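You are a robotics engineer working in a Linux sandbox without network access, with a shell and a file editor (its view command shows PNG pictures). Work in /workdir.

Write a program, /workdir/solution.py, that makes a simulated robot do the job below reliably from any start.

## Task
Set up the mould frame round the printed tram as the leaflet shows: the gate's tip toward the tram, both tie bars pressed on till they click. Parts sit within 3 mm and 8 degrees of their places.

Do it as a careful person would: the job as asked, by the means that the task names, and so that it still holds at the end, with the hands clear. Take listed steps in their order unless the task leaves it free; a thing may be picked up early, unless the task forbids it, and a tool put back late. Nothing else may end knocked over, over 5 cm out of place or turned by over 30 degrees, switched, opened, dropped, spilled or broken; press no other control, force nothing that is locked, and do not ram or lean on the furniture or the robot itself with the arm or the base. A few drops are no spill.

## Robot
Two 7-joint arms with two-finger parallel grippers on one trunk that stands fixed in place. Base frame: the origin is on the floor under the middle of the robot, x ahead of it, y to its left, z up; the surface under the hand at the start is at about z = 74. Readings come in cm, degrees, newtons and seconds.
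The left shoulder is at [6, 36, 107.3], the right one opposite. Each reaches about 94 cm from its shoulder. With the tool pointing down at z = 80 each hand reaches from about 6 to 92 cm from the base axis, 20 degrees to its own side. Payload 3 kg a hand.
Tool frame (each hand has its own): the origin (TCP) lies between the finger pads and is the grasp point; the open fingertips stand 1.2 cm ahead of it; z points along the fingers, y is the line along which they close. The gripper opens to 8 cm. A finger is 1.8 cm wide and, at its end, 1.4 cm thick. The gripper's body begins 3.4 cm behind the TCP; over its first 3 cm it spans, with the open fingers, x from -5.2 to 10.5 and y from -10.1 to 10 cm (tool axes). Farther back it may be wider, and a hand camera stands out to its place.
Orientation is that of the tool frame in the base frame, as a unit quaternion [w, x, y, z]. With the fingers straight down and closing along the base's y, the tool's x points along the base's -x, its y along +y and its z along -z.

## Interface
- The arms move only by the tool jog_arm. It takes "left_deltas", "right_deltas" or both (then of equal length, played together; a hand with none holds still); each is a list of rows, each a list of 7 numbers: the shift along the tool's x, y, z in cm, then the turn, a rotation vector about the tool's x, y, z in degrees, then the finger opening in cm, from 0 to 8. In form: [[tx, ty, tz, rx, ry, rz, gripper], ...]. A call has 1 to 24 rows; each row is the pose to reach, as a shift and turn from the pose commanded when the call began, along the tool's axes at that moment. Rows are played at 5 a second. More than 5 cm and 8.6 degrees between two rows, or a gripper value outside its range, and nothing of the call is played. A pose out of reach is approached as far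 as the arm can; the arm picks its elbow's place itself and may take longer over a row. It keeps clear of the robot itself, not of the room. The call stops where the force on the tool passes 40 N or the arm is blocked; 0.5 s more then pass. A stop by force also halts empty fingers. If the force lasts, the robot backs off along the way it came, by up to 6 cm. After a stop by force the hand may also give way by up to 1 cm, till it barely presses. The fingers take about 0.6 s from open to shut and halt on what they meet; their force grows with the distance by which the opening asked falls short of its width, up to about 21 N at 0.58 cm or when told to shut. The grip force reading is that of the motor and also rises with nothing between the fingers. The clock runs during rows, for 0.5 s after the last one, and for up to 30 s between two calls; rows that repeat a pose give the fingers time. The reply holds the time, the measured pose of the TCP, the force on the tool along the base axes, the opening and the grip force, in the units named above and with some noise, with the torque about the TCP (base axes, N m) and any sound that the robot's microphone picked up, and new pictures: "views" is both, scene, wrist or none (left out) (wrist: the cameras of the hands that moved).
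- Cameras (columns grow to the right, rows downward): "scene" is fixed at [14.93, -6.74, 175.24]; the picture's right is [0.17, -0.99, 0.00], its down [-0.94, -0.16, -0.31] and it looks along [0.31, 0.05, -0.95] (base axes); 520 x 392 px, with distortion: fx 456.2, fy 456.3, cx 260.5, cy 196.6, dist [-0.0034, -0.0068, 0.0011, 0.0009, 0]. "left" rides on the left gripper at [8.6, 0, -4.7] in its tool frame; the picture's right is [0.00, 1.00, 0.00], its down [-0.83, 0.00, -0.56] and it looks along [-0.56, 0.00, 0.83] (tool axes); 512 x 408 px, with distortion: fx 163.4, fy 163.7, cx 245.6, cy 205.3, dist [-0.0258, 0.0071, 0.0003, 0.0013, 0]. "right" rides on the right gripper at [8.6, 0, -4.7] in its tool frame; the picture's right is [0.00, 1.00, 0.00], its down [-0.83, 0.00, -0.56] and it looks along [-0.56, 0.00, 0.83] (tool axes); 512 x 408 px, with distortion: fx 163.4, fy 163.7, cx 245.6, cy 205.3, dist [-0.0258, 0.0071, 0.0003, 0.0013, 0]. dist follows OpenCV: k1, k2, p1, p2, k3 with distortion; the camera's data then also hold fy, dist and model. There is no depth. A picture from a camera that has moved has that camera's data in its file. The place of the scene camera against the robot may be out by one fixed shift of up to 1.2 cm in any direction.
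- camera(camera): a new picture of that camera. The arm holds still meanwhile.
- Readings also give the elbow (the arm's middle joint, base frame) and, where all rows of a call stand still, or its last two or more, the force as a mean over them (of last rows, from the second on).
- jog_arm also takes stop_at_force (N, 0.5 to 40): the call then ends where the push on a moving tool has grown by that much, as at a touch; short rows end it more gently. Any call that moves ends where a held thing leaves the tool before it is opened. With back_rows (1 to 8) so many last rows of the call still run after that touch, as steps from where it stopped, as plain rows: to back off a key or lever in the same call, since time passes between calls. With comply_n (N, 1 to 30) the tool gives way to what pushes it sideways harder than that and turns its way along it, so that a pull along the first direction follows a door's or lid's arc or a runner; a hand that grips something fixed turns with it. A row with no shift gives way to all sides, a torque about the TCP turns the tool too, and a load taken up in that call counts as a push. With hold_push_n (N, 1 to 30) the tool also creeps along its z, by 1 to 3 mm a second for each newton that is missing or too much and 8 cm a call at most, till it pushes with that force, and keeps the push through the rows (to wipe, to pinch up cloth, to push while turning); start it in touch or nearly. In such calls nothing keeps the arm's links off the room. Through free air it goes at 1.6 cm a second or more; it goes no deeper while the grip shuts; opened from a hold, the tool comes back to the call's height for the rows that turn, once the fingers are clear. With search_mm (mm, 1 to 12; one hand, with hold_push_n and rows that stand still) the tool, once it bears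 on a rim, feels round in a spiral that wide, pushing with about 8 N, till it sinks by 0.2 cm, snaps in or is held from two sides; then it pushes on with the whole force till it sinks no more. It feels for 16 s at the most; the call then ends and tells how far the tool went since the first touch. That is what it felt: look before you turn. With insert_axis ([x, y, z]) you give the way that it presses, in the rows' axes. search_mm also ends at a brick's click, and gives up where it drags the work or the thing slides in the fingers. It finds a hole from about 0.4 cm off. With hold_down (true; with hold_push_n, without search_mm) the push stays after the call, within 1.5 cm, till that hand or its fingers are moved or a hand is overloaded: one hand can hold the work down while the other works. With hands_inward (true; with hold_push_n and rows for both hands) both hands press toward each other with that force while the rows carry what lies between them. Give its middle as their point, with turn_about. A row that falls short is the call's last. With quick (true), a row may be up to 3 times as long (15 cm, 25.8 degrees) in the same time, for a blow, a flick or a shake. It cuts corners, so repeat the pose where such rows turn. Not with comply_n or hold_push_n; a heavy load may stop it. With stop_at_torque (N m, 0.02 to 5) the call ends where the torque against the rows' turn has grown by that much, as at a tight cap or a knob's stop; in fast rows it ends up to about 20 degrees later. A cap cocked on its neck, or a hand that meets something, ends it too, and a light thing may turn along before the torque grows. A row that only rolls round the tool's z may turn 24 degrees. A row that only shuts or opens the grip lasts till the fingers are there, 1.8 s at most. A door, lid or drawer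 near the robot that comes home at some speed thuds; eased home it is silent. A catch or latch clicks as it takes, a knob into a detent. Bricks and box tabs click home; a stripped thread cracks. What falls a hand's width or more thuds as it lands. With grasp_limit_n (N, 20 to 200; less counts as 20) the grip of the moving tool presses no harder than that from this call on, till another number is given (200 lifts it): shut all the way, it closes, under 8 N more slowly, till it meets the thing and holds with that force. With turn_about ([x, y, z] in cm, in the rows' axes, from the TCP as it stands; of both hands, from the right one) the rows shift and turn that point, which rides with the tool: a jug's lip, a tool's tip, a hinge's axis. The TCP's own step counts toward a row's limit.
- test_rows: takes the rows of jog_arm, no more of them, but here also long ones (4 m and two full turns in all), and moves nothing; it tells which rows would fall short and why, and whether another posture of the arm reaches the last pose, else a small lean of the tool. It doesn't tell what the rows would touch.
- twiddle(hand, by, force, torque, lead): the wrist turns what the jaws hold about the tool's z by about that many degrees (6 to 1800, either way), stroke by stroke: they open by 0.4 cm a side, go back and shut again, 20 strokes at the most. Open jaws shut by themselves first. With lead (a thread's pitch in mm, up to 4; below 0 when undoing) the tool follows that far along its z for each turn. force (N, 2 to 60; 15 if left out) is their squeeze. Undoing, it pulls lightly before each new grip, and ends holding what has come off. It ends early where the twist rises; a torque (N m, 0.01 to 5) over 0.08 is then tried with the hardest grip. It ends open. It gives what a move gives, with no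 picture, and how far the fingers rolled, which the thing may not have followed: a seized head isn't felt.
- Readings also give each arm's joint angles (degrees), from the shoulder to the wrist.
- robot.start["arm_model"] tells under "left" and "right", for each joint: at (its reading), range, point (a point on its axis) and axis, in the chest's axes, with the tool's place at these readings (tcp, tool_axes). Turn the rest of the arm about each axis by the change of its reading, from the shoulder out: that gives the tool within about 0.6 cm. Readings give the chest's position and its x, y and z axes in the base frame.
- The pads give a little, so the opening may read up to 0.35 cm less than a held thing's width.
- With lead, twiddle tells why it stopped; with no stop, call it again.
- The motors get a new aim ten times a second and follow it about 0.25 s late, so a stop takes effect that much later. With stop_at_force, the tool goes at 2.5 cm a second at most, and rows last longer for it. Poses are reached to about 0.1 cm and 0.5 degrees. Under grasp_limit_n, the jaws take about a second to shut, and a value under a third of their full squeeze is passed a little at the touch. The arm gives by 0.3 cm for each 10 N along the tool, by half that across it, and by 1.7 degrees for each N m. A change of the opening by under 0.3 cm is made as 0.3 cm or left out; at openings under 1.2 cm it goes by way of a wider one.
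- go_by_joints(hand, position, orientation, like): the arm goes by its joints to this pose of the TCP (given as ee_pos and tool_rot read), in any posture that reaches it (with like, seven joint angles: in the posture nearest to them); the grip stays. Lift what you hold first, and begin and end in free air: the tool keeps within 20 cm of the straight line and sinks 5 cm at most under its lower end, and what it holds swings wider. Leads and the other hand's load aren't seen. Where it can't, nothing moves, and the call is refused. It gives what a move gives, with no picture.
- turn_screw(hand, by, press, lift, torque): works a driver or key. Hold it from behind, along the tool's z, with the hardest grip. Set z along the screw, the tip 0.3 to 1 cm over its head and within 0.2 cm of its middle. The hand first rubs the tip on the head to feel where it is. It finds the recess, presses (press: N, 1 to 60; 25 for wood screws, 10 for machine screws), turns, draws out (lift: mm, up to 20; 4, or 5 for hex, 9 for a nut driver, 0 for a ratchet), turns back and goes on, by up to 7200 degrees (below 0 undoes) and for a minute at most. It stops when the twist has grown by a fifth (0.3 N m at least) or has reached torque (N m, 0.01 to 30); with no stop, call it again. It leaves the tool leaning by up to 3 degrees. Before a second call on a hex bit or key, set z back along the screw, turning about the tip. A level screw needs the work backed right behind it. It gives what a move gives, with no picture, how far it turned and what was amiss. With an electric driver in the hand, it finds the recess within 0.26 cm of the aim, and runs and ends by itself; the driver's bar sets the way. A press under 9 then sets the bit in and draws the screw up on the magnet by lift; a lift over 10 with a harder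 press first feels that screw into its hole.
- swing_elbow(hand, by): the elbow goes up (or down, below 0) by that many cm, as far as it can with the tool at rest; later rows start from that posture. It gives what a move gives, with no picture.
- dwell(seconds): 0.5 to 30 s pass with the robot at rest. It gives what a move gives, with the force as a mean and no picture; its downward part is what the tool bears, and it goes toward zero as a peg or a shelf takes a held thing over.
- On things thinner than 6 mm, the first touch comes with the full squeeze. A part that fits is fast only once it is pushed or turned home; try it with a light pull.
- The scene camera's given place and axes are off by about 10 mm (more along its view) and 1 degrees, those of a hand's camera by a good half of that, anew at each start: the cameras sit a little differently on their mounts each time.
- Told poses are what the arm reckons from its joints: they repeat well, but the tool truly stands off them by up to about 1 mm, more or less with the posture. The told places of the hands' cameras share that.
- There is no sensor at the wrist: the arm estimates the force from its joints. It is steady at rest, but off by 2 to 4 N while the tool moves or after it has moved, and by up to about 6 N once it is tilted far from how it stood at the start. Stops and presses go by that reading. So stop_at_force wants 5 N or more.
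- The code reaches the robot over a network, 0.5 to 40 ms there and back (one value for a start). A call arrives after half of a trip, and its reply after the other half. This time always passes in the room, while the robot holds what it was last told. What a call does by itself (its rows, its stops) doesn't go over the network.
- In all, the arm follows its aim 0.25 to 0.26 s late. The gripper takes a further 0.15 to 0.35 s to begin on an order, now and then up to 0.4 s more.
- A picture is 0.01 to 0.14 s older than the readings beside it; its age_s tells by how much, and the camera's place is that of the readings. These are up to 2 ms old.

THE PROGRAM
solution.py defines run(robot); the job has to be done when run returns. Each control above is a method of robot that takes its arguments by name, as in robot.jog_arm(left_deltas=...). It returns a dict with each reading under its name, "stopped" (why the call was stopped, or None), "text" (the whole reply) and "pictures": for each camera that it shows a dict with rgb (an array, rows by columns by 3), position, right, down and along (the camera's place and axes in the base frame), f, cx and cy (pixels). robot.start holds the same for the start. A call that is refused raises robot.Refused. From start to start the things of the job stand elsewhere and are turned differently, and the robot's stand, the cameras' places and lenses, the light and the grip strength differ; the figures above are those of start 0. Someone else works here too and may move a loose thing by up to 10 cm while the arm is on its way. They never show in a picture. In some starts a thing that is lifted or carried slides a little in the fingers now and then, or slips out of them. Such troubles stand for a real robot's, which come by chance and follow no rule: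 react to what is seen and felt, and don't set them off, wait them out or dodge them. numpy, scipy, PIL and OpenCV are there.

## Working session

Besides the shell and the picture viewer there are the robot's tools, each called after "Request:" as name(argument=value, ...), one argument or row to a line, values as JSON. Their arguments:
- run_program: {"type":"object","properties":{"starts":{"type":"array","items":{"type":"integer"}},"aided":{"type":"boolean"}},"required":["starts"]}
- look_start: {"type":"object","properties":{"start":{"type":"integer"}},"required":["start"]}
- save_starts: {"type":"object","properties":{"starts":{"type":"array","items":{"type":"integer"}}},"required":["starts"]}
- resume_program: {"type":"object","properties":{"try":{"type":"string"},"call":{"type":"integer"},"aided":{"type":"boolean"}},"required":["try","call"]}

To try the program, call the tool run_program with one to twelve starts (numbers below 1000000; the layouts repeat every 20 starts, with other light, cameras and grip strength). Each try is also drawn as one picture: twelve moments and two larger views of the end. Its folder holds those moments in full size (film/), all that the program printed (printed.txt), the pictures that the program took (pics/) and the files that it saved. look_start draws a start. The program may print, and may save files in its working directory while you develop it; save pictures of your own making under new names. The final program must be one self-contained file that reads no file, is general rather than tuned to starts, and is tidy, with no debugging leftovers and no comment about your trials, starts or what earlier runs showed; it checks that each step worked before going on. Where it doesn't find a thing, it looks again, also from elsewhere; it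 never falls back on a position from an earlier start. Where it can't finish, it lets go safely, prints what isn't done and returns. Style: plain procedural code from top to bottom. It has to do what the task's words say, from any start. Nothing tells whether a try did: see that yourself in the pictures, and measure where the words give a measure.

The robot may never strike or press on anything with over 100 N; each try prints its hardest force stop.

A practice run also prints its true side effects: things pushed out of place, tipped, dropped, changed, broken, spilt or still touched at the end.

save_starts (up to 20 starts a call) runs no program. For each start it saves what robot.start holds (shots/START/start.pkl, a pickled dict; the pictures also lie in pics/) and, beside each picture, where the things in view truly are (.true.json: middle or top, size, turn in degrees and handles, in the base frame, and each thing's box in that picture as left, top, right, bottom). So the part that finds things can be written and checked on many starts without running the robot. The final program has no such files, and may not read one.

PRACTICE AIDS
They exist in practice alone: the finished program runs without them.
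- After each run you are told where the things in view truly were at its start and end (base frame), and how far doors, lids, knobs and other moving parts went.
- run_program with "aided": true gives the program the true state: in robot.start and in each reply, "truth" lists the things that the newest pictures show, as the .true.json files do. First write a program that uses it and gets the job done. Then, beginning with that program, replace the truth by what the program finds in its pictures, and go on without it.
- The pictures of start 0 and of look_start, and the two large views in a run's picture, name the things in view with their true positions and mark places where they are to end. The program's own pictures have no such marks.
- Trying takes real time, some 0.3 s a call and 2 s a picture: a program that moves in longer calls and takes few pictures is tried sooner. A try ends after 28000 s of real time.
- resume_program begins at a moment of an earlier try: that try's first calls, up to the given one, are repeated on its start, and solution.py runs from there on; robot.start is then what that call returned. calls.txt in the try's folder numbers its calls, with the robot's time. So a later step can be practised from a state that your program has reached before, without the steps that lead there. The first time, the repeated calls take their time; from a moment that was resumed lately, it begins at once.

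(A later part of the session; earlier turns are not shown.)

```bash
cd /workdir && cat src/g_survey.py src/h_plan.py
```

```text
# ---------------------------------------------------------------- looking round

def view_from(hand, pose):
    travel(hand, pose, 8.0, pose[2, 3] - TABLE)
    return take_view(hand)


def sweep(hand, nearer):
    """Pictures from high up over this hand's half of the table."""
    inner = {"left": 8, "right": -2}[hand]
    stations = [(44, inner + 12 * SIDE[hand], 28)]
    stations += [(54 + 6 * (i % 2), inner + (24 - 6 * i) * SIDE[hand], 30) for i in range(5)]
    return [view_from(hand, above(x - nearer, y, height)) for x, y, height in stations]


def find_base(views):
    """Finds the base and, roughly, how the camera of these views sits on its hand."""
    hand, results = views[0].hand, []
    job.mount[hand] = np.eye(4)
    for pose in footprint_peaks("base", np.eye(4), views, [], (58, 0), 40, 6):
        for angle in (0, 180):
            job.mount[hand] = np.eye(4)
            base = make_thing("base", pose @ turn("z", angle))
            base.pose, support = fit(base, views, [], (1, 1, 0, 0, 0, 5), (8, 6, 4, 3, 2, 1.5), None, (0.5,) * 6)
            arrow = apply(base.pose, np.array([[[9.25, 0, PLATE]]]))
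            red = max(sample(colour_map(view, "gate"), project(view, arrow))[0, 0] for view in views)
            results.append((support + 0.1 * red, base, job.mount[hand]))
    score, base, job.mount[hand] = max(results, key=lambda result: result[0], default=(0, None, np.eye(4)))
    check(score > 0.55, "the base is not to be seen")
    return base


def circle(hand, base):
    """Pictures of the base from the sides that the wrist can turn to."""
    views = []
    sides = [base.pose @ turn("z", angle) @ DOWN for angle in (0, 90, 180, 270)]
    for side in sorted(sides, key=lambda pose: heading(hand, pose)[1] * -SIDE[hand]):
        for back, height in ((0, 11.5), (6, 15)):
            pose = shift(z=height) @ side @ shift(-back)
            if abs(heading(hand, pose)[1]) < 150 and spare_reach(hand, pose) > 1:
                move(hand, pose)
                views.append(take_view(hand))
    return views


def calibrate(hand, base, views, high_views):
    """Learns from views of the base, taken from several sides, how the camera truly sits on the hand.
    The high views leave open how far the camera and the base are both shifted, so such shifts are tried."""
    rough_pose, rough_mount, told = base.pose, job.mount[hand], high_views[0].told
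    for offset in sorted(itertools.product((0, 0.7, -0.7, 1.4, -1.4), repeat=2), key=np.linalg.norm):
        base.pose, job.mount[hand] = shift(*offset) @ rough_pose, inverse(told) @ shift(*offset) @ told @ rough_mount
        for reaches in ((12, 10, 8, 6, 4, 3), (3, 2, 2, 1.5, 1.5)):
            base.pose, _ = fit(base, views + high_views[::2], [], (1, 1, 0, 0, 0, 2), reaches, None, (0.7,) * 6)
            for view in views + high_views:
                view.area = open_area(view)
        if min(fit(base, [view], [], (0,) * 6, (1.5,))[1] for view in views) > 0.5:
            job.base[hand] = base.pose
            return
    raise Setback("the base does not look as it should")


def loose(kind):
    return [thing for thing in job.things if thing.kind == kind and thing.place is None]


def besides(part):
    return [thing for thing in job.things if thing is not part]


def find_missing(views, middle, extent):
    """Adds to the known things those that are missing and show near a point."""
    if not loose("block"):
        job.things += find_rack(views, job.things, middle, extent)
    for kind in ("bed", "tram", "gate", "cone", "tie bar"):
        missing = len(PLACES[kind]) - sum(thing.kind == kind for thing in job.things)
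        if missing:
            job.things += find(kind, views, job.things, middle, extent, missing)


def survey(nearer):
    """Learns where the base, the parts and the obstacles are."""
    views, points = [], []
    for hand in ("right", "left"):
        high = sweep(hand, nearer)
        base = find_base(high)
        calibrate(hand, base, circle(hand, base), high)
        views += high
        points += [stereo_points(high[i], [high[i - 1], high[i + 1]]) for i in range(2, len(high) - 1)]
    job.things = [base]
    find_missing(views, (58, 0), 42)
    job.surroundings, job.mat = map_surroundings(np.vstack(points), views, job.things)


def refit(thing, views):
    """Sharpens the pose of a resting thing. Returns how well the views show it there."""
    others = besides(thing)
    trial = make_thing(thing.kind, thing.pose)
    free = thing.kind != "cone"
    trial.pose, _ = fit(trial, views, others, (0.5, 0.5, 0.05, 0.3, 0.3, 5 * free), (6, 4, 3))
    trial.pose, support = fit(trial, views, others, (0.2, 0.2, 0.05, 0.5, 0.5, 2 * free), (2, 1.5, 1.5))
    score = support * colour_match(trial, views, others)
    if score > FAINT:
        thing.pose = trial.pose
    return score


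def look_again(points):
    """Takes new pictures round some points and brings what is known of the loose things there up to date."""
    views = []
    for x, y in points:
        hand = "left" if y > 0 else "right"
        views += [view_from(hand, above(np.clip(x + dx, 36, 66), np.clip(y + dy, -42, 42), 26))
                  for dx, dy in ((-4, -8), (8, 0), (-4, 8))]
    middle = np.mean(points, axis=0)
    extent = 16 + abs(points - middle).max()
    for thing in job.things[1:]:
        near = abs(thing.pose[:2, 3] - middle).max() < extent
        if near and thing.place is None and refit(thing, views) <= FAINT:
            job.things = besides(thing)
    rack = loose("block") + loose("long wall") + loose("short wall")
    whole = len(loose("block")) + sum("wall" in thing.kind for thing in job.things) == 5
    if not whole and all(abs(block.pose[:2, 3] - middle).max() < extent for block in loose("block")):
        job.things = [thing for thing in job.things if not any(thing is piece for piece in rack)]
    find_missing(views, middle, extent + 6)


# ---------------------------------------------------------------- choosing a grasp

GRIPS = {  # heights of the grasp point over the part's foot, its offsets along the part, the turns that look alike
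    "bed": ((1.45, 1.9, 2.3), (0, 1.5, 3, 4.5), (0,)),
    "cone": ((1.35, 1.55, 1.75), (0, 0.45), range(0, 360, 15)),
    "tram": ((1.9, 2.2, 2.55), (0, 0.8, 1.6), (0, 180)),
    "gate": ((1.9, 2.2, 2.55), (0,), (0,)),
    "long wall": ((4.55, 5.0), (0, 1, 2), (0, 180)),
    "short wall": ((4.55, 5.0), (0, 0.6), (0, 180)),
    "tie bar": ((1.35, 1.6, 1.9), (0, 1, 2, 3.1), (0, 180)),
}
MARGIN_COST = {0.0: np.inf, 0.1: 4.0, 0.2: 1.5, 0.4: 0.3, 0.8: 0.0}
DETOUR_COST = 2.5


@functools.cache
def grasp_options(kind):
    """The ways to hold a part, cheapest first. Grip is the tool's pose on the part as the fingers come down,
    hold once they are shut: a part that is taken askew turns between them, and must be set down again."""
    heights, offsets, alike = GRIPS[kind]
    skews = (0,) if kind == "cone" or "wall" in kind else (0, 15, -15, 30, -30) + (45, -45) * (kind == "tie bar")
    options = []
    for yaw in sorted({0, 180, *alike, *((90, 270) if kind in ("tram", "gate") else ())}):
        crosswise = kind != "cone" and yaw % 180 > 0
        width = np.ptp(apply(turn("z", -yaw), SHAPES[kind].corners)[:, 1])
        along = {0} if crosswise else {*offsets, *(-x for x in offsets)}
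        for offset, height, lean, skew in itertools.product(along, heights, (0, 10, -10, 20, -20, 30, 40), skews):
            spot = shift(-0.99 * (kind == "gate" and crosswise)) @ turn("z", yaw) @ shift(offset, 0, height)
            hold, grip = (spot @ turn("z", angle) @ turn("y", lean) @ DOWN for angle in (0, skew))
            span = (width + (1.8 + 0.03 * abs(lean)) * abs(np.sin(np.radians(skew)))) / np.cos(np.radians(skew))
            for spare in (1.4, 0.8):
                cost = (2 * abs(offset) / max(*offsets, 0.1) + 2 * (height - heights[0]) + 0.07 * abs(lean)
                        + 0.6 * (spare < 1) + 1.5 * crosswise + 0.04 * abs(skew))
                if span + spare <= 8 and not (skew and crosswise):
                    options.append(SimpleNamespace(cost=cost, grip=grip, hold=hold, width=width, span=span,
                                                   opening=max(span + spare, 1.3),
                                                   direct=not skew and not (kind == "gate" and crosswise)))
    return sorted(options, key=lambda option: option.cost)


def posture_cost(hand, tool):
    """How awkward a pose of the tool is for an arm, the more so where the hand has been blocked before."""
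    roll, reach, over = abs(heading(hand, tool)[1]), spare_reach(hand, tool), -SIDE[hand] * tool[1, 3]
    if roll > 162 or reach < 0.8 or over > 24:
        return np.inf
    blocked = sum(distance < 1.2 and angle < 13 for distance, angle in (gap(tool, pose) for pose in job.blocked))
    return 0.002 * roll + 0.03 * max(roll - 130, 0) + 0.15 * max(5 - reach, 0) + 0.01 * max(over + 5, 0) + 3 * blocked


def release_opening(option):
    return max(option.width + 0.7, 1.3)


def sight_cost(kind, pose, grip):
    """How much of a part the base would hide from the camera of the hand that holds it."""
    eye = apply(pose @ grip, np.array([8.6, 0, -4.7]))
    return 1.5 * hidden(apply(shift(z=0.7) @ pose, SHAPES[kind].corners[::3]), eye, job.things[:1]).mean()


def best_goal(kind, hand, option, goals, room, limit):
    """The cheapest of the goals at which a part held so can be set down, with its cost."""
    best = limit, None
    for cost, goal in sorted(((posture_cost(hand, goal @ option.grip), goal) for goal in goals), key=lambda c: c[0]):
        if cost < best[0]:
            cost += 0.2 * MARGIN_COST[clearance(room, goal @ option.grip, release_opening(option))]
        if cost < best[0]:
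            cost += sight_cost(kind, goal, option.grip)
        if cost < best[0]:
            best = cost, goal
    return best


def plan_grasp(part, place, room, limit):
    """The best hand and grasp for a part, if one costs less than the limit.
    Its goal is None where the part must first be set down in the open."""
    goals = [job.things[0].pose @ place @ turn("z", angle) for angle in GRIPS[part.kind][2]]
    detour = np.inf if "wall" in part.kind else DETOUR_COST
    best = None
    for option in grasp_options(part.kind):
        least = option.cost + (0 if option.direct else detour)
        if least >= limit:
            continue
        tool = upright(part.pose) @ option.grip
        costs = {hand: posture_cost(hand, tool) for hand in SIDE}
        if least + min(costs.values()) >= limit:
            continue
        extra = MARGIN_COST[clearance(room, tool, option.opening)]
        if least + min(costs.values()) + extra >= limit:
            continue
        extra += sight_cost(part.kind, part.pose, option.grip)
        if not option.direct:
            extra += 10 * np.mean(room[0][map_cells(apply(tool @ inverse(option.hold), SHAPES[part.kind].skin))] > 0)
        for hand in SIDE:
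            cost = option.cost + costs[hand] + extra
            if cost < limit:
                onward, goal = best_goal(part.kind, hand, option, goals * option.direct, room,
                                         min(detour, limit - cost + 0.01))
                if cost + onward < limit:
                    limit = cost + onward
                    best = SimpleNamespace(**{**vars(option), "cost": limit}, part=part, hand=hand, goal=goal)
    return best


def free_steps(part, place, room):
    """Straight slides over the table that bring a part to where it can be grasped, best first."""
    outline = apply(part.pose, SHAPES[part.kind].skin)
    steps = []
    for angle in np.radians(np.arange(0, 360, 15)):
        way = np.array([np.cos(angle), np.sin(angle), 0])
        touching = np.inf
        for distance in np.arange(0, 15.1, 0.5):
            cells = map_cells(outline + way * distance)
            before, touching = touching, np.count_nonzero(room[0][cells])
            if touching > before or not on_table(part.pose[:3, 3] + way * distance):
                break
            if distance in (2, 3.5, 5, 7, 9.5, 12, 15) and not room[-2][cells].any():
                plan = plan_grasp(make_thing(part.kind, shift(*way * distance) @ part.pose), place, room, 3.6)
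                if plan:
                    steps.append((plan.cost + 0.25 * distance, way * distance))
    return sorted(steps, key=lambda step: step[0])


def on_table(point):
    """Whether a point lies on the mat or close by it."""
    return any(job.mat[map_cells(point + offset)] for offset in rect(-2.5, 2.5, -2.5, 2.5, 0))


def plan_push(part, place, room):
    """The best way to push a part, from the side with the closed fingertips, to where it can be grasped."""
    corners = apply(part.pose, SHAPES[part.kind].corners)
    corners = corners[corners[:, 2] < TABLE + 0.8] if part.kind == "gate" else corners
    faces = ConvexHull(corners[:, :2] - part.pose[:2, 3]).equations
    best = SimpleNamespace(cost=12, hand=None)
    for step_cost, step in free_steps(part, place, room):
        way = unit(step)
        face = faces[np.argmax(faces[:, :2] @ way[:2] / faces[:, 2])]
        inward, slant = np.r_[-face[:2], 0], -face[:2] @ way[:2]
        contact = part.pose[:3, 3] + way * face[2] / slant
        if slant < 0.8:
            continue
        for lean, yaw in itertools.product((0, 15, -15, 30, 45), range(0, 360, 15)):
            cost = step_cost + 8 * (1 - slant) + 0.05 * abs(lean)
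            if cost >= best.cost:
                break
            tool = turn("z", np.degrees(np.arctan2(inward[1], inward[0])) + yaw) @ turn("y", lean) @ DOWN
            tips = apply(tool, FINGER_SKIN)
            tool = shift(z=0.25 - tips[:, 2].min()) @ tool
            tips = apply(tool, FINGER_SKIN)
            tips = tips[tips[:, 2] < SHAPES[part.kind].high[2]]
            leading = tips[tips @ inward > (tips @ inward).max() - 0.04].mean(0)
            tool = shift(*(contact - leading)[:2], TABLE) @ tool
            start, end = shift(*-0.6 * inward) @ tool, shift(*step) @ tool
            posture, hand = min((max(posture_cost(hand, start), posture_cost(hand, end)), hand) for hand in SIDE)
            cost += posture + 0.5 * (yaw % 90 > 0) + 4 * max(leading[2] - 0.8, 0)
            tight = 0
            for pose in [end, start] + [shift(*step * share) @ tool for share in np.linspace(0, 1, 8)[:-1]]:
                if cost + tight < best.cost:
                    tight = max(tight, MARGIN_COST[clearance(room, pose, 0)])
            if cost + tight < best.cost and clearance(make_room([part]), start, 0) > 0.1:
                best = SimpleNamespace(cost=cost + tight, part=part, hand=hand, start=start, end=end)
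    return best if best.hand else None


def open_spot(load, place, room):
    """A pose on the bare mat to which a held part can be taken, and from which it can go to its place."""
    free = cv2.distanceTransform((job.mat & (room[0] == 0)).astype(np.uint8), cv2.DIST_L2, 5)[::20, ::20] * CELL
    best = np.inf, None
    for cell in np.argsort(-free, axis=None)[:24]:
        x, y = MAP_CORNER + np.array(np.unravel_index(cell, free.shape)) * 20 * CELL
        for yaw in range(0, 360, 45):
            pose = shift(x, y, TABLE) @ turn("z", yaw)
            cost = posture_cost(load.hand, pose @ load.hold) - 0.1 * free.flat[cell]
            if cost < best[0] and not room[-1][map_cells(apply(pose, SHAPES[load.part.kind].skin))].any():
                cost += MARGIN_COST[clearance(room, pose @ load.hold, load.opening)]
                if cost < best[0]:
                    plan = plan_grasp(make_thing(load.part.kind, pose), place, room, min(best[0] - cost, DETOUR_COST))
                    best = min(best, (cost + (plan.cost if plan else 8), pose), key=lambda option: option[0])
    check(best[1] is not None, "there is no room to set it down")
    return best[1]


PLACES = {  # where the parts go, in the frame's axes
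    "bed": [shift(0, 0, PLATE)],
    "cone": [shift(u, v, PLATE + BED) for u, v in BED_STUDS],
    "tram": [shift(TRAM_POCKET, 0, PLATE + POCKET)],
    "gate": [shift(GATE_POCKET, 0, PLATE + POCKET)],
    "long wall": [shift(0, side * LONG_SLOT, PLATE) for side in (1, -1)],
    "short wall": [shift(side * SHORT_SLOT, 0, PLATE) @ turn("z", 90) for side in (1, -1)],
    "tie bar": [shift(side * SHORT_SLOT, 0, POST) @ turn("z", 90) for side in (1, -1)],
}
```

```bash
cd /workdir && cat src/k_pick.py src/y_run.py src/z_dev.py; cat mk.sh lg.sh ed.py
```

```text
# ---------------------------------------------------------------- handling a loose part

def come_down(part, hand, tool, opening):
    """Brings the fingers down beside a part, checking on the way that it lies as was thought.
    Tool is the pose to reach, in the part's axes. Returns the picture taken on the way."""
    job.focus = part.pose[:2, 3]
    travel(hand, shift(z=7) @ upright(part.pose) @ tool, opening)
    before, view = part.pose, take_view(hand)
    score = refit(part, [view])
    for rival in find(part.kind, [view], besides(part), job.focus, 4, 1) if "wall" not in part.kind else ():
        if rival.score > score + 0.1:
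            part.pose = rival.pose
            raise Setback("it lies otherwise than it seemed to")
    check(score > FAINT and apart(before, part.pose) < 0.8, "it is not where it was seen")
    goal = upright(part.pose) @ tool
    move(hand, shift(z=2.5) @ goal)
    if creep(hand, goal) > 0.25:
        job.blocked.append(goal)
        raise Setback("the hand met something on its way down")
    return view


def pick(plan):
    """Grips a part and lifts it."""
    part, hand = plan.part, plan.hand
    views = [come_down(part, hand, plan.grip, plan.opening), take_view(hand)]
    before = part.pose
    check(refit(part, views) > FAINT and apart(before, part.pose) < 0.4, "it is not between the fingers")
    if not plan.width - 0.3 < set_opening(hand, 0) < plan.span + 0.2:
        set_opening(hand, plan.opening)
        raise Setback("the fingers did not shut on it")
    offset = to_row(inverse(tool_pose(hand)) @ part.pose @ plan.grip)
    plan.in_hand = from_row(offset * [1, 0, 1, 0, 1, 0]) @ inverse(plan.hold)
    job.things, job.load = besides(part), plan
    move(hand, shift(z=3) @ job.aim[hand], 1.0)


def push(plan):
    """Pushes a part over the table with the closed fingertips."""
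    part, hand = plan.part, plan.hand
    start, end = (inverse(upright(part.pose)) @ pose for pose in (plan.start, plan.end))
    come_down(part, hand, start, 0)
    start, end = (upright(part.pose) @ pose for pose in (start, end))
    job.things = besides(part)
    if creep(hand, end, 12) > 1:
        job.blocked.append(start)
    creep(hand, shift(*0.5 * unit(start[:3, 3] - end[:3, 3])) @ job.aim[hand])


def release(opening):
    hand, job.load = job.load.hand, None
    set_opening(hand, opening)
    move(hand, shift(z=7) @ tool_pose(hand), 2.0)


def set_down(place):
    """Sets the held part down in the open, or a wall back in its slot."""
    load = job.load
    if "wall" in load.part.kind:
        spot, tool = load.part.pose, load.part.pose @ inverse(load.in_hand)
    else:
        spot = open_spot(load, place, make_room(job.things))
        tool = spot @ load.hold
    travel(load.hand, shift(z=2.5) @ tool, 0, 14)
    creep(load.hand, shift(z=-0.3) @ tool, 6)
    job.focus = spot[:2, 3]
    release(load.opening)


# ---------------------------------------------------------------- putting a part in its place

ENTRY = {  # the height over its place at which a part can first meet the frame
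    "bed": STUD - PLATE, "cone": 0.6, "tram": 0.5, "gate": 0.5,
    "long wall": STUD - PLATE, "short wall": STUD - PLATE, "tie bar": STUD - POST,
}


def seen_place(view, kind, place, others):
    """Where a view shows a place to be: by the base, and for the parts that go on the bed, by the bed."""
    base = make_thing("base", job.base[view.hand])
    base.pose, _ = fit(base, [view], others[1:], (0.15, 0.15, 0.1, 0.2, 0.2, 0.3), (4, 3, 2, 1.5))
    if kind not in ("cone", "tram", "gate"):
        return upright(base.pose @ place)
    bed = make_thing("bed", base.pose @ PLACES["bed"][0])
    rest = [base] + [thing for thing in others[1:] if thing.kind != "bed"]
    bed.pose, _ = fit(bed, [view], rest, (0.1, 0.1, 0.05, 0.1, 0.1, 0.3), (3, 2, 1.5))
    return upright(bed.pose @ inverse(PLACES["bed"][0]) @ place)


def seen_in_hand(view, load):
    """Where a view shows the held part to be, which may have slid between the fingers."""
    kind, pose = load.part.kind, view.tool @ load.in_hand
    best, merit = fit(make_thing(kind, pose), [view], job.things, (0.08, 0.05, 0.01, 0.2, 0.3, 0.4), (3, 2, 1.5), view.tool)
    merit += 0.08
    for x, z, angle in itertools.product((0, -0.5, 0.5), (0, 0.5), (0, -10, 10)):
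        trial = make_thing(kind, view.tool @ from_row([x, 0, z, 0, angle, 0]) @ load.in_hand)
        slid, support = fit(trial, [view], job.things, (0.4, 0.03, 0.4, 0.2, 8, 0.3), (8, 5, 3, 2, 1.5), view.tool)
        if support > merit:
            best, merit = slid, support
    return best


def line_up(load, place):
    """Brings the held part to just over its place, by sight. Returns the tool's pose for the part in its place."""
    hand, kind = load.hand, load.part.kind
    target = job.base[hand] @ place
    travel(hand, shift(z=max(ENTRY[kind] + 2, 5)) @ target @ inverse(load.in_hand), 0, 14)
    for _ in range(2):
        view = take_view(hand)
        held = make_thing(kind, seen_in_hand(view, load))
        load.in_hand = inverse(view.tool) @ held.pose
        goal = seen_place(view, kind, place, job.things + [held]) @ inverse(load.in_hand)
        check(clearance(make_room(job.things), shift(z=0.15) @ goal, load.width) > 0, "it has slid too far in the fingers")
        move(hand, shift(z=ENTRY[kind] + 0.5) @ goal, 2.0)
    return goal


def seat(load, goal):
    """Lowers the held part into its place, feeling for it where it catches. Returns whether it is home."""
    hand, kind = load.hand, load.part.kind
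    down = [float(x) for x in -goal[2, :3]]
    if "wall" in kind and creep(hand, shift(z=POST - PLATE - 0.2) @ goal) < 0.4:
        for along in (0.15, -0.15, 0):
            jog(hand, [shift(z=POST - PLATE - 0.2) @ goal @ shift(along)] * 2)
    if creep(hand, shift(z=-0.1) @ goal) > (0.7 if kind == "tie bar" else 0.35):
        jog(hand, [job.aim[hand]] * 5, hold_push_n=10, search_mm=2.5, insert_axis=down)
        job.aim[hand] = tool_pose(hand)
    height = tool_pose(hand)[2, 3] - goal[2, 3]
    if kind != "tie bar":
        return height < 0.25
    clicks = job.clicks
    for force in (25, 30):
        if height < 0.65 and job.clicks == clicks:
            jog(hand, [job.aim[hand]] * 12, hold_push_n=force)
    return job.clicks > clicks


def in_place(part, view):
    """Whether a view shows a part sitting in its place."""
    others = besides(part)
    part.pose = seen_place(view, part.kind, part.place, others + [part])
    pose, support = fit(part, [view], others, (0.2, 0.2, 0.1, 2, 2, 2 * (part.kind != "cone")), (4, 3, 2, 1.5))
    distance, angle = gap(part.pose, pose)
    return support > 0.55 and distance < 0.3 and angle < 6


def put_in(load):
    """Puts the held part in its place, lets go and checks that it sits there."""
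    hand, part = load.hand, load.part
    place = inverse(job.things[0].pose) @ load.goal
    for _ in range(3):
        goal = line_up(load, place)
        job.focus = goal[:2, 3]
        if seat(load, goal):
            break
        creep(hand, shift(z=ENTRY[part.kind] + 0.5) @ goal)
    else:
        raise Setback("it does not go in")
    release(release_opening(load))
    part.pose, part.place = load.goal, place
    job.things.append(part)
    for step in (0, 3, -6):
        if step:
            move(hand, shift(z=2) @ job.aim[hand] @ shift(-abs(step), step))
        if in_place(part, take_view(hand)):
            return
    job.things = besides(part)
    raise Setback("it does not sit in its place")


# ---------------------------------------------------------------- the job

def choose(planner, kind, place, *limit):
    """The cheapest plan for any loose part of a kind, or None."""
    plans = [planner(part, place, make_room(besides(part)), *limit) for part in loose(kind)]
    return min(filter(None, plans), key=lambda plan: plan.cost, default=None)


def fill(kind, place):
    """Gets a part of a kind into a place, looking again after each setback. Returns whether it is there."""
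    everywhere = job.things[0].pose[:2, 3] + np.array([(-4, 22), (14, 14), (-8, 0), (14, -14), (-4, -22)])
    for attempt in range(9):
        try:
            if job.load:
                set_down(place)
            if attempt:
                look_again(np.array([job.focus]))
            if not loose(kind) or attempt == 4:
                look_again(everywhere)
            check(loose(kind), "it is not to be seen")
            plan = choose(plan_grasp, kind, place, 8)
            if plan is None:
                plan = choose(plan_push, kind, place)
                check(plan, "there is no room for the hand beside it")
                push(plan)
                continue
            pick(plan)
            if plan.goal is not None:
                put_in(plan)
                return True
        except (Setback, job.robot.Refused) as setback:
            print(f"{kind}: {setback}")
    return False


def withdraw(place):
    """Sets down whatever is held and takes both hands clear."""
    for _ in range(3):
        try:
            if job.load:
                set_down(place)
            for hand in sorted(SIDE, key=lambda hand: gap(job.aim[hand], parking(hand))[0]):
                travel(hand, parking(hand), 8.0, 24)
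            return
        except (Setback, job.robot.Refused) as setback:
            print(f"withdrawing: {setback}")


def run(robot):
    job.robot, job.reply = robot, robot.start
    job.aim = {hand: tool_pose(hand) for hand in SIDE}
    job.opening = {hand: 8.0 for hand in SIDE}
    job.mount = {hand: np.eye(4) for hand in SIDE}
    job.base, job.things, job.blocked, job.clicks = {}, [], [], 0
    job.surroundings, job.load = np.zeros(MAP_SIZE, np.float32), None
    steps = [(kind, place) for kind, places in PLACES.items() for place in places]
    for nearer in (0, 5, -4):
        try:
            survey(nearer)
            break
        except (Setback, robot.Refused) as setback:
            print(f"survey: {setback}")
    if job.things:
        job.focus = job.things[0].pose[:2, 3]
        while steps and fill(*steps[0]):
            steps.pop(0)
    withdraw(steps[0][1] if steps else None)
    print("Not done: " + ", ".join(kind for kind, _ in steps) if steps else "The mould frame is set up.")


# ======== development hooks (not part of the final program)
import pickle as _pk, time as _tm, sys as _sys, re as _re, builtins as _bi
np.set_printoptions(suppress=True, linewidth=200, precision=2)
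_n = [0]; _calls = [0]; _fits = []
_logf = open('log.txt', 'w')
def _names():
    f = _sys._getframe(3); names = []
    while f and len(names) < 2:
        if f.f_code.co_name[0] not in '<_' and f.f_code.co_name not in ('fit', 'jog', 'wrapped'): names.append(f.f_code.co_name)
        f = f.f_back
    return names
def _log(*a):
    _bi.print('#%d' % _calls[0], '<'.join(_names()), *a, file=_logf, flush=True)
def print(*a):
    _log('PRINT', *a); _bi.print(*a)
def _show(T): return '(%.2f %.2f %.2f|%.1f t%.1f)' % (*T[:3, 3], np.degrees(np.arctan2(T[1, 0], T[0, 0])), np.degrees(np.arccos(min(1, abs(T[2, 2])))))
_make_view = make_view
def make_view(hand, picture, tool, opening):
    v = _make_view(hand, picture, tool, opening)
    v.n = _n[0]; _n[0] += 1
    p = {k: x for k, x in picture.items() if k != 'rgb'}
    p['png'] = cv2.imencode('.png', picture['rgb'])[1]
    p['load'] = job.load and (job.load.part.kind, job.load.in_hand); p['call'] = _calls[0]
    _pk.dump((hand, p, tool, opening, [(t.kind, t.pose, t.place) for t in job.things]), open('view%03d.pkl' % v.n, 'wb'))
    return v
_fit = fit; _slides = []
def fit(thing, views, others, spread, reaches, frame=None, *a, **k):
    T, s = _fit(thing, views, others, spread, reaches, frame, *a, **k)
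    who = _sys._getframe(1).f_code.co_name
    if who == 'seen_in_hand': _slides.append((s, T))
    elif who not in ('best_fit', 'walls_in', 'find_base'):
        F = shift(*thing.pose[:3, 3]) if frame is None else frame
        _fits.append((thing.kind, thing.pose, T, [v.n for v in views], [(t.kind, t.pose) for t in others], spread, reaches, frame))
        _log('fit%d' % (len(_fits) - 1), thing.kind, 'v%d' % views[-1].n, _show(T), 'd', to_row(inverse(F) @ T @ inverse(thing.pose) @ F), 's%.2f' % s)
    return T, s
_seen = seen_in_hand
def seen_in_hand(view, load):
    _slides.clear(); T = _seen(view, load)
    d = lambda T: to_row(inverse(view.tool) @ T @ inverse(load.in_hand))
    s1, T1 = max(_slides[1:] or _slides, key=lambda x: x[0])
    _fits.append((load.part.kind, view.tool @ load.in_hand, T, [view.n], [(t.kind, t.pose) for t in job.things]))
    _log('HAND fit%d' % (len(_fits) - 1), load.part.kind, 'v%d' % view.n, 'H0 %.2f' % _slides[0][0], d(_slides[0][1])[[0, 1, 5]], 'H1 %.2f' % s1, d(T1)[[0, 2, 4]], '' if T is _slides[0][1] else 'SLID %s' % d(T)[[0, 2, 4]])
    return T
_jog = jog
def jog(hand, poses, **o):
    r = None
    try:
        r = _jog(hand, poses, **o)
        return r
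    finally:
        snd = [l for l in job.reply['text'].split('\n') if l.strip() and not _re.match(r'time|left_|right_|chest|stopped|stops so|.*joints allow', l)]
        if o or r or snd or _sys._getframe(1).f_code.co_name != 'move':
            why = _re.sub(r'stopped in row \d+ \(\w+ hand\): ', '', job.reply['stopped'] or '')
            _log('jog', hand[0], ' '.join('%s=%s' % (k[:6], x) for k, x in o.items() if k != 'insert_axis'), _show(tool_pose(hand)), 'miss', tool_pose(hand)[:3, 3] - poses[-1][:3, 3], 'F', reading(hand, 'wrist_force'), 'w%.2f' % reading(hand, 'grip_width'), 'TOUCH' if 'as much as' in why else why[:110], snd or '')
def _wrap(name, text):
    f = globals()[name]
    def wrapped(*a, **k):
        t = _tm.process_time(); r = f(*a, **k); t = _tm.process_time() - t
        s = text(r, *a)
        if s: _log(name.upper(), s, '%.0fs' % t if t > 2 else '')
        return r
    globals()[name] = wrapped
def _plan(p, planner, kind, *a):
    if not p: return kind + ' NONE ' + ' '.join(_show(t.pose) for t in loose(kind))
    if hasattr(p, 'grip'): return '%s %s %s cost %.1f grip %s open %.1f %s' % (kind, _show(p.part.pose), p.hand, p.cost, _show(p.grip), p.opening, 'RELAY' if p.goal is None else '')
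    return '%s %s %s cost %.1f PUSH %s to %s' % (kind, _show(p.part.pose), p.hand, p.cost, _show(p.start), _show(p.end))
_wrap('choose', _plan)
_wrap('refit', lambda r, t, v: '%s %.2f' % (t.kind, r))
_wrap('in_place', lambda r, t, v: '%s %s' % (t.kind, r))
_wrap('find', lambda r, kind, *a: kind + ' ' + ' '.join('%s%.2f' % (_show(t.pose), t.score) for t in r))
_wrap('find_rack', lambda r, *a: 'rack ' + ' '.join('%s%s%.2f' % (t.kind[0], _show(t.pose) if t.kind == 'block' else '', t.score) for t in r))
_wrap('open_spot', lambda r, *a: _show(r))
class _Robot:
    def __init__(s, r): s.r = r; s.start = r.start; s.Refused = r.Refused
    def __getattr__(s, name):
        def call(**k):
            _calls[0] += 1
            r = getattr(s.r, name)(**k)
            _bi.print('#%d' % _calls[0], name, r.get('text'), file=_raw, flush=True)
            if r.get('truth') and name == 'camera': _truth[_n[0]] = r['truth']
            return r
        return call
_raw = open('raw.txt', 'w'); _truth = {}
_run = run
def run(robot):
    try:
        _run(_Robot(robot))
    finally:
        _pk.dump({k: x for k, x in vars(job).items() if k in ('mount', 'base')}, open('job.pkl', 'wb'))
        _pk.dump((_fits, _truth), open('fits.pkl', 'wb'))
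        np.savez_compressed('maps.npz', s=job.surroundings, m=getattr(job, 'mat', 0))
#!/bin/sh
# mk.sh dev | final
cd /workdir
if [ "$1" = final ]; then cat src/[a-y]_*.py > solution.py; else cat src/[a-z]_*.py > solution.py; fi
python -c "import ast;ast.parse(open('solution.py').read())" && wc -l solution.py
#!/bin/sh
# lg.sh run [from to]  -> compact log (calls from..to)
awk -v a=${2:-0} -v b=${3:-99999} '{n=substr($1,2)+0} n>=a && n<=b' runs/$1/log.txt | grep -vE "refit<|seen_place<|calibrate|set_opening<release|FIND [a-z ]* $|best_fit" | sed -e 's/<[a-z_]*//; s/  */ /g; s/\[ /[/g; s/stop_a=/saf/' | cut -c1-${W:-170}
def sub(path, old, new, count=1):
    path='/workdir/src/'+path
    s=open(path).read(); assert old in s, (path, old[:60]); open(path,'w').write(s.replace(old,new,count))
def between(path, a, b, new):
    path='/workdir/src/'+path
    s=open(path).read(); i=s.index(a); j=s.index(b,i) if b else len(s); open(path,'w').write(s[:i]+new+s[j:])
```

```bash
cd /workdir && ls runs | tail -30; grep -nE "PRINT|CHOOSE|SLID" runs/013_start25/log.txt | cut -c1-200 | head -70
```

```text
008_start3
008_start4
008_start5
008_start6
008_start7
008_start8
008_start9
009_start10
009_start11
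009_start12
009_start13
009_start14
009_start15
009_start16
009_start17
009_start18
009_start19
010_start11
010_start18
010_start2
010_start4
011_start12
011_start5
012_start10
012_start12
012_start5
013_start23
013_start25
013_start30
013_start32
12:#54 fill<run CHOOSE bed (55.31 -15.85 73.96|-76.0 t0.3) right cost 0.3 grip (0.00 0.00 1.45|-0.0 t0.0) open 7.1  
31:#76 fill<run CHOOSE cone (34.15 -17.97 73.97|-0.1 t0.0) right cost 0.2 grip (0.00 0.00 1.35|-105.0 t0.0) open 2.8  
41:#89 line_up<put_in HAND fit18 cone v31 H0 0.39 [ 0.04 -0.02 -0.  ] H1 0.84 [-0.32  0.19  3.25] SLID [-0.32  0.19  3.25]
44:#91 line_up<put_in HAND fit21 cone v32 H0 0.65 [ 0.01  0.01 -0.  ] H1 0.90 [ 0.3  -0.15 -3.87] SLID [ 0.3  -0.15 -3.87]
53:#96 fill<run CHOOSE cone (35.59 -22.51 73.99|2.0 t0.1) right cost 0.3 grip (0.00 0.00 1.35|-105.0 t0.0) open 2.8  
75:#116 fill<run CHOOSE cone (40.98 -7.61 73.93|1.8 t0.1) right cost 0.6 grip (0.00 0.00 1.55|-105.0 t0.0) open 2.8  
97:#136 fill<run CHOOSE tram (35.39 -28.11 73.95|43.4 t0.3) right cost 0.1 grip (0.00 0.00 1.90|180.0 t0.0) open 3.4  
119:#156 fill<run CHOOSE gate (38.01 6.41 73.97|137.0 t0.2) left cost 1.3 grip (0.00 0.00 1.90|180.0 t0.0) open 3.2  
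132:#173 line_up<put_in HAND fit73 gate v52 H0 0.75 [ 0.01 -0.    0.  ] H1 0.83 [ 0.08  0.02 -6.48] SLID [ 0.08  0.02 -6.48]
135:#173 fill<run PRINT gate: it has slid too far in the fingers
140:#187 fill<run CHOOSE gate (61.14 -12.90 73.96|-89.3 t0.2) right cost 0.9 grip (0.00 0.00 1.90|-0.0 t0.0) open 3.2  
153:#199 fill<run PRINT gate: it has slid too far in the fingers
158:#212 fill<run CHOOSE gate (45.07 -12.98 73.98|-89.7 t0.1) right cost 0.9 grip (0.00 0.00 1.90|-0.0 t0.0) open 3.2  
168:#224 line_up<put_in HAND fit87 gate v64 H0 0.38 [-0.01  0.    0.01] H1 0.65 [-0.2   0.14 -0.72] SLID [-0.2   0.14 -0.72]
171:#224 fill<run PRINT gate: it has slid too far in the fingers
176:#237 fill<run CHOOSE gate (45.10 -12.93 73.99|-89.7 t0.1) right cost 0.9 grip (0.00 0.00 1.90|-0.0 t0.0) open 3.2  
186:#249 line_up<put_in HAND fit94 gate v70 H0 0.53 [-0.    0.02 -0.02] H1 0.69 [-0.21  0.14 -0.65] SLID [-0.21  0.14 -0.65]
189:#249 fill<run PRINT gate: it has slid too far in the fingers
218:#294 fill<run CHOOSE gate (44.99 -12.92 73.90|-88.8 t0.4) right cost 0.9 grip (0.00 0.00 1.90|-0.0 t0.0) open 3.2  
240:#313 fill<run CHOOSE long wall (49.47 26.93 74.95|79.0 t0.1) left cost 0.7 grip (0.00 0.00 4.55|-0.0 t0.0) open 1.8  
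262:#337 fill<run CHOOSE long wall (54.07 26.05 74.93|79.1 t0.9) left cost 0.6 grip (0.00 0.00 4.55|-0.0 t0.0) open 1.8  
284:#359 fill<run CHOOSE short wall (40.36 28.67 74.98|78.9 t0.5) left cost 1.5 grip (0.00 0.00 4.55|-0.0 t10.0) open 1.8  
303:#378 fill<run CHOOSE short wall (44.93 27.81 74.86|78.7 t0.1) left cost 1.5 grip (0.00 0.00 4.55|-0.0 t10.0) open 1.8  
325:#400 fill<run CHOOSE tie bar (39.12 14.15 74.01|118.9 t1.1) left cost 0.3 grip (0.00 0.00 1.35|-0.0 t0.0) open 3.2  
335:#412 line_up<put_in HAND fit170 tie bar v116 H0 0.66 [ 0.03  0.01 -0.25] H1 0.88 [-0.09  0.13 -1.23] SLID [-0.09  0.13 -1.23]
337:#414 line_up<put_in HAND fit172 tie bar v117 H0 0.79 [ 0.   -0.    0.04] H1 0.89 [ 0.06 -0.06  0.23] SLID [ 0.06 -0.06  0.23]
345:#421 fill<run CHOOSE tie bar NONE (62.44 33.90 74.00|161.9 t1.0) 
346:#421 fill<run CHOOSE tie bar NONE (62.44 33.90 74.00|161.9 t1.0) 11s
347:#421 fill<run PRINT tie bar: there is no room for the hand beside it
348:#429 fill<run CHOOSE tie bar NONE (62.44 33.90 74.00|161.9 t1.0) 
349:#429 fill<run CHOOSE tie bar NONE (62.44 33.90 74.00|161.9 t1.0) 11s
350:#429 fill<run PRINT tie bar: there is no room for the hand beside it
351:#435 fill<run CHOOSE tie bar NONE (62.44 33.90 74.00|161.9 t1.0) 
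352:#435 fill<run CHOOSE tie bar NONE (62.44 33.90 74.00|161.9 t1.0) 11s
353:#435 fill<run PRINT tie bar: there is no room for the hand beside it
354:#441 fill<run CHOOSE tie bar NONE (62.44 33.90 74.00|161.9 t1.0) 
355:#441 fill<run CHOOSE tie bar NONE (62.44 33.90 74.00|161.9 t1.0) 11s
356:#441 fill<run PRINT tie bar: there is no room for the hand beside it
363:#480 fill<run CHOOSE tie bar NONE (62.44 33.90 74.02|162.0 t0.9) 
364:#480 fill<run CHOOSE tie bar NONE (62.44 33.90 74.02|162.0 t0.9) 8s
365:#480 fill<run PRINT tie bar: there is no room for the hand beside it
366:#486 fill<run CHOOSE tie bar NONE (62.44 33.90 74.02|162.0 t0.9) 
367:#486 fill<run CHOOSE tie bar NONE (62.44 33.90 74.02|162.0 t0.9) 12s
368:#486 fill<run PRINT tie bar: there is no room for the hand beside it
369:#492 fill<run CHOOSE tie bar NONE (62.44 33.90 74.02|162.0 t0.9) 
370:#492 fill<run CHOOSE tie bar NONE (62.44 33.90 74.02|162.0 t0.9) 12s
371:#492 fill<run PRINT tie bar: there is no room for the hand beside it
372:#498 fill<run CHOOSE tie bar NONE (62.44 33.90 74.02|162.0 t0.9) 
373:#498 fill<run CHOOSE tie bar NONE (62.44 33.90 74.02|162.0 t0.9) 12s
374:#498 fill<run PRINT tie bar: there is no room for the hand beside it
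375:#504 fill<run CHOOSE tie bar NONE (62.44 33.90 74.02|162.0 t0.9) 
376:#504 fill<run CHOOSE tie bar NONE (62.44 33.90 74.02|162.0 t0.9) 12s
377:#504 fill<run PRINT tie bar: there is no room for the hand beside it
378:#506 run<run PRINT Not done: tie bar
```

```bash
cd /workdir && cat dv.py sh.py hm.py t7.py; ./lg.sh 013_start30 150 999 | grep -E "PRINT|CHOOSE|seat" | tail -30
```

```text
"""offline helpers on top of the sources"""
import glob, pickle, json, sys, time, os
src=''.join(open(f).read() for f in sorted(glob.glob('/workdir/src/[a-y]_*.py')))
exec(compile(src,'sol','exec'),globals())
np.set_printoptions(suppress=True,linewidth=200,precision=2)
job.mount={h:np.eye(4) for h in SIDE}
def oldview(f,hand,opening=8):
    p=pickle.load(open(f,'rb')); T=shift(*p['pose'][0]); T[:3,:3]=p['pose'][1]
    v=make_view(hand,p,T,opening); v.area=open_area(v); return v
def survey_views(s):
    d=glob.glob(f'/workdir/runs/00[89]_start{s}')[0]
    return {n:oldview(f'{d}/{n}.pkl','right' if n[0]=='r' else 'left') for n in['r0','r1','l0','l1']}
KN={'parting bed':'bed','printed tram':'tram','pouring gate':'gate','locating cone':'cone','long mould wall':'long wall','short mould wall':'short wall','tie bar':'tie bar','slotted block':'block'}
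def from_truth(t):
    k=KN[t['name']]; T=shift(*t['centre'][:2],t['foot_top_z'][0])@turn('z',t['yaw']+(90 if k=='tie bar' else 0))
    if k=='gate': T=T@shift(0.99)
    return make_thing(k,T)
def truth(s):
    out={}
    for f in glob.glob(f'/workdir/shots/{s%20}/pics/*.true.json'):
        for t in json.load(open(f))['things']:
            if t['name'] in KN: out[(t['name'],tuple(t['centre']))]=from_truth(t)
    return list(out.values())
def yaw_of(T): return np.degrees(np.arctan2(T[1,0],T[0,0]))
def show(T): return '(%.2f %.2f %.2f | %.1f tilt %.1f)'%(*T[:3,3],yaw_of(T),np.degrees(np.arccos(min(1,abs(T[2,2])))))
def overlay(v,things,others=(),sc=3,pad=15,crop=True,text=''):
    im=cv2.resize(np.clip(v.image,0,255).astype(np.uint8),None,fx=sc,fy=sc,interpolation=cv2.INTER_CUBIC); U=[]
    c,_=cv2.findContours(cv2.resize(v.area,None,fx=sc,fy=sc,interpolation=cv2.INTER_NEAREST),cv2.RETR_LIST,cv2.CHAIN_APPROX_SIMPLE); cv2.drawContours(im,c,-1,(255,0,255),1)
    for t in things:
        P,_=visible_edges(v,t,[o for o in list(things)+list(others) if o is not t]); uv=project(v,P); U.append(uv)
        for q in (uv+0.5)*sc-0.5: cv2.circle(im,(int(q[0]*16),int(q[1]*16)),12,(0,255,255),-1,cv2.LINE_AA,4)
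    U=np.vstack(U) if U else []
    if crop and len(U):
        a=np.maximum(U.min(0)-pad,0)*sc; b=np.minimum(U.max(0)+pad,[512,408])*sc
        im=im[int(a[1]):int(b[1]),int(a[0]):int(b[0])].copy()
    if text: cv2.putText(im,text,(3,14),0,0.5,(255,255,0),1)
    return im
def tile(ims,cols,f='/workdir/v/a.png',W=None):
    ims=[i for i in ims if i.size]
    if W: ims=[cv2.resize(i,None,fx=W/max(i.shape[:2]),fy=W/max(i.shape[:2]),interpolation=cv2.INTER_AREA) for i in ims]
    H=max(i.shape[0] for i in ims); W=max(i.shape[1] for i in ims)
    ims=[cv2.copyMakeBorder(i,0,H-i.shape[0],0,W-i.shape[1],0) for i in ims]
    while len(ims)%cols: ims.append(ims[0]*0)
    cv2.imwrite(f,np.vstack([np.hstack(ims[i:i+cols]) for i in range(0,len(ims),cols)])[...,::-1])
def loadview(d,n):
    hand,p,tool,op,mount=pickle.load(open(f'{d}/view{n:03d}.pkl','rb'))
    p['rgb']=cv2.imdecode(p['png'],1); v=make_view(hand,p,tool,op); v.area=open_area(v); v.n=n; return v
def loadrun(d,upto=1000):
    d=d if '/' in d else '/workdir/runs/'+d
    for k,x in pickle.load(open(d+'/job.pkl','rb')).items(): setattr(job,k,x)
    return [loadview(d,n) for n in range(min(upto,len(glob.glob(d+'/view*.pkl'))))]
def hmap(H,top=20):
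    im=cv2.applyColorMap(np.clip(np.sqrt(np.maximum(H,0)/top)*255,0,255).astype(np.uint8),cv2.COLORMAP_TURBO)[::-1,::-1,::-1]
    return np.ascontiguousarray(im)
def loadview(d,n):
    hand,p,tool,op,things=pickle.load(open(f'{d}/view{n:03d}.pkl','rb'))
    p['rgb']=cv2.imdecode(p['png'],1); v=make_view(hand,p,tool,op); v.area=open_area(v); v.n=n
    v.things=[make_thing(k,T) for k,T,_ in things] if isinstance(things,list) else []; return v
def rundir(d):
    d=d if '/' in d else '/workdir/runs/'+d
    for k,x in pickle.load(open(d+'/job.pkl','rb')).items(): setattr(job,k,x)
    return d
"""sh.py run cols width fit numbers: in-hand before (red) and after (cyan)"""
from dv import *
d=rundir(sys.argv[1]); F,TR=pickle.load(open(d+'/fits.pkl','rb')); ims=[]
for a in sys.argv[4:]:
    k,T0,T,vs,oth,*_=F[int(a)]; v=loadview(d,vs[-1]); sc=10 if k in('cone','gate','tram') else 4
    im=cv2.resize(np.clip(v.image,0,255).astype(np.uint8),None,fx=sc,fy=sc,interpolation=cv2.INTER_CUBIC); U=[]
    for P,col in ((T0,(255,0,255)),(T,(0,255,255))):
        uv=project(v,visible_edges(v,make_thing(k,P),[make_thing(*o) for o in oth])[0]); U.append(uv)
        for q in (uv+0.5)*sc-0.5: cv2.circle(im,(int(q[0]*16),int(q[1]*16)),24,col,-1,cv2.LINE_AA,4)
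    U=np.vstack(U); lo=np.maximum(U.min(0)-8,0)*sc; hi=np.minimum(U.max(0)+8,[512,408])*sc
    im=im[int(lo[1]):int(hi[1]),int(lo[0]):int(hi[0])].copy(); cv2.putText(im,a,(3,24),0,0.9,(255,255,0),2); ims.append(im)
    for t in TR.get(v.n,[]):
        t=t if isinstance(t,dict) else {}
        if KN.get(t.get('name'))==k and np.linalg.norm(np.array(t['centre'])-v.tool[:3,3])<6: print(a,k,'true centre in tool',apply(inverse(v.tool),np.array(t['centre'])),'believed',apply(inverse(v.tool)@T0,(SHAPES[k].low+SHAPES[k].high)/2),t['foot_top_z'],t['yaw'],t['size'])
tile(ims,int(sys.argv[2]),W=int(sys.argv[3]))
"""hm.py run... : height maps with things at first view after the survey"""
from dv import *
ims=[]
for r in sys.argv[1:]:
    d=rundir(r); m=np.load(d+'/maps.npz'); 
    for n in range(18,40):
        v=loadview(d,n)
        if len(v.things)>1: break
    H=paint(m['s'],v.things); im=hmap(H); im[(m['m']&(H==0))[::-1,::-1]]=90
    for x in range(20,100,10):
        y=900-1-int((x-15)*10); cv2.line(im,(0,y),(1300,y),(200,200,200),1); cv2.putText(im,str(x),(150,y-2),0,0.6,(255,255,255),1)
    for y in range(-50,60,10):
        x=1300-1-int((y+65)*10); cv2.line(im,(x,0),(x,900),(200,200,200),1); cv2.putText(im,str(y),(x+2,790),0,0.6,(255,255,255),1)
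    for x in range(35,90,5):
        for y in range(-45,55,5):
            h=H[map_cells(np.array([x,y,0.]))]
            if m['s'][map_cells(np.array([x,y,0.]))]>0: cv2.putText(im,'%.0f'%h,(1300-int((y+65)*10)-8,900-int((x-15)*10)+5),0,0.5,(0,0,0),1)
    ims.append(im[150:800,120:1150])
tile(ims,2 if len(ims)>1 else 1,W=None if len(ims)<2 else 850)
"""planner coverage with the true layouts and start 12's surroundings"""
from dv import *
cal=pickle.load(open('cal20.pkl','rb'))
job.robot=SimpleNamespace(start=pickle.load(open('shots/0/start.pkl','rb')))
m=np.load('runs/012_start12/maps.npz'); S=m['s'].copy(); S[:400,400:1000]=0; S[:400]=np.minimum(S[:400],2)
def setup(s):
    T=cal[s,'right'][0]; bx=round((T[0,3]-2.8)/5)*5+2.8; by=round(T[1,3]/5)*5
    base=make_thing('base',shift(bx,by,74)@turn('z',-90))
    d=(int(round((bx-47.8)*10)),int(round((by-5)*10)))
    job.surroundings=np.roll(S,d,(0,1)); job.mat=np.roll(m['m'],d,(0,1)); job.things=[base]+truth(s)
    return base
def hard(part,place):
    room=make_room(besides(part)); t=time.time()
    p=plan_grasp(part,[place],room,6)
    if p is None:
        q=plan_push(part,[place],room)
        return f'\n   {part.kind} {show(part.pose)} PUSH '+(f'{q.hand} {q.cost:.1f} {show(q.tool)} {q.step}' if q else 'NONE')+' %.0fs'%(time.time()-t)
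    lean=np.degrees(np.arccos(-p.grip[2,2]))
    return f' {part.kind[:2]}[{p.cost:.1f} x{p.grip[0,3]:.1f} z{p.grip[2,3]:.1f} l{lean:.0f} m{clearance(room,part.pose@p.grip,p.opening)}{" RELAY" if p.goal is None else ""}]' if p.cost>3 else ''
if __name__=='__main__':
  for s in map(int,sys.argv[1:]):
    base=setup(s); line=''
    for kind,places in PLACES.items():
        for place,part in zip(places,[x for x in job.things if x.kind==kind]):
            line+=hard(part,place); part.pose=base.pose@place
    print(s,line,flush=True)
#216 seat jog l (55.96 -5.12 84.89|90.2 t0.9) miss [-0.03 0.04 -0. ] F [0. 0.5 -0.7] w0.32 
#217 seat jog l (55.97 -5.01 84.89|90.2 t0.7) miss [-0.02 -0. -0. ] F [0.2 -0.2 -0.8] w0.32 
#221 fill CHOOSE long wall (51.42 17.88 74.80|105.5 t0.0) left cost 0.7 grip (0.00 0.00 4.55|-0.0 t0.0) open 1.8 
#237 seat jog l (49.69 -4.93 84.83|90.1 t0.4) miss [0. -0.07 0.06] F [1.4 -3.5 -0.2] w0.32 
#238 seat jog l (49.72 -5.04 84.78|90.2 t0.6) miss [0.03 0.12 0.01] F [1.4 2.6 0. ] w0.32 
#239 seat jog l (49.72 -5.03 84.77|90.0 t0.5) miss [0.03 -0.02 0. ] F [1.3 1. -0.3] w0.32 
#243 fill CHOOSE short wall (38.11 14.05 74.80|105.4 t0.0) right cost 1.3 grip (0.00 0.00 4.55|180.0 t0.0) open 1.8 
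#261 seat jog r (52.79 -12.21 84.69|180.0 t0.6) miss [0.08 0. -0.03] F [2. 1. 2.2] w0.34 
#262 seat jog r (52.90 -12.24 84.69|179.5 t0.4) miss [-0.11 -0.02 -0.03] F [-2.4 1.1 3.2] w0.34 
#263 seat jog r (52.89 -12.23 84.69|179.5 t0.3) miss [0.03 -0.02 -0.03] F [-0.5 1. 2.5] w0.34 
#267 fill CHOOSE short wall (42.55 15.33 74.80|105.2 t0.0) left cost 1.5 grip (0.00 0.00 4.55|-0.0 t10.0) open 1.8 
#285 seat jog l (52.97 2.20 84.76|0.2 t10.0) miss [-0.13 -0.05 0.03] F [-6.9 0.7 2.2] w0.35 
#286 seat jog l (52.88 2.24 84.62|0.2 t10.4) miss [0.07 -0. -0.06] F [-0.4 1. 0.5] w0.35 
#287 seat jog l (52.96 2.20 84.73|0.2 t10.3) miss [0.01 -0.04 0.03] F [-2.3 -0.2 -0.1] w0.35 
#289 seat jog l hold_p=10 search=2.5 (52.91 2.26 79.65|0.1 t10.2) miss [-0.02 0.06 -5.05] F [0.6 -0.2 0.5] w0.35 it sank and bears again, or is held from two sides; the c
#292 fill CHOOSE tie bar (58.81 21.79 74.06|68.6 t0.4) left cost 1.3 grip (-1.00 0.00 1.35|180.0 t0.0) open 3.2 2s
#311 seat jog l hold_p=25 (53.93 -12.25 82.35|-0.2 t0.4) miss [0. -0.01 -0.02] F [-9.1 8.5 24.3] w1.73 
#312 seat jog l hold_p=30 (53.92 -12.25 82.34|-0.2 t0.5) miss [-0.01 -0.01 -0.03] F [-11. 10.2 30.3] w1.73 
#323 seat jog l hold_p=25 (53.90 -12.23 82.32|-0.2 t0.5) miss [-0.04 -0.06 -0.06] F [-11. 6.2 23.8] w1.73 
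#324 seat jog l hold_p=30 (53.89 -12.23 82.31|-0.1 t0.6) miss [-0.05 -0.06 -0.07] F [-13.2 8.1 29.9] w1.73 
#335 seat jog l hold_p=25 (53.92 -12.24 82.32|-0.1 t0.9) miss [0. 0. -0.01] F [-7.6 7.1 23.7] w1.73 
#336 seat jog l hold_p=30 (53.91 -12.23 82.31|-0.1 t0.9) miss [-0.01 0.01 -0.02] F [-9.3 8.4 28.4] w1.73 
#337 fill PRINT tie bar: it does not go in
#351 fill CHOOSE tie bar (63.13 10.90 74.01|89.0 t0.1) right cost 0.3 grip (0.00 0.00 1.35|180.0 t0.0) open 3.2 2s
#369 seat jog r hold_p=25 (52.81 -12.19 81.78|-179.9 t0.3) miss [0.11 0.02 -0.02] F [-7.6 -2.6 24.4] w1.73 ['heard: snap']
#373 fill CHOOSE tie bar NONE (45.70 2.83 74.03|91.8 t0.2) 2s
#373 fill CHOOSE tie bar (45.70 2.83 74.03|91.8 t0.2) right cost 3.3 PUSH (45.73 -3.26 75.64|-178.2 t15.0) to (45.71 -0.66 75.64|-178.2 t15.0) 9s
#388 fill CHOOSE tie bar (45.66 4.76 74.04|91.9 t0.3) left cost 1.5 grip (2.00 -0.00 1.35|-0.0 t0.0) open 3.2 
#405 seat jog l hold_p=25 (50.86 2.27 81.72|179.8 t0.1) miss [0.02 0.02 -0.13] F [-7.8 3.2 25.7] w1.74 ['heard: snap']
#412 run PRINT The mould frame is set up.
```

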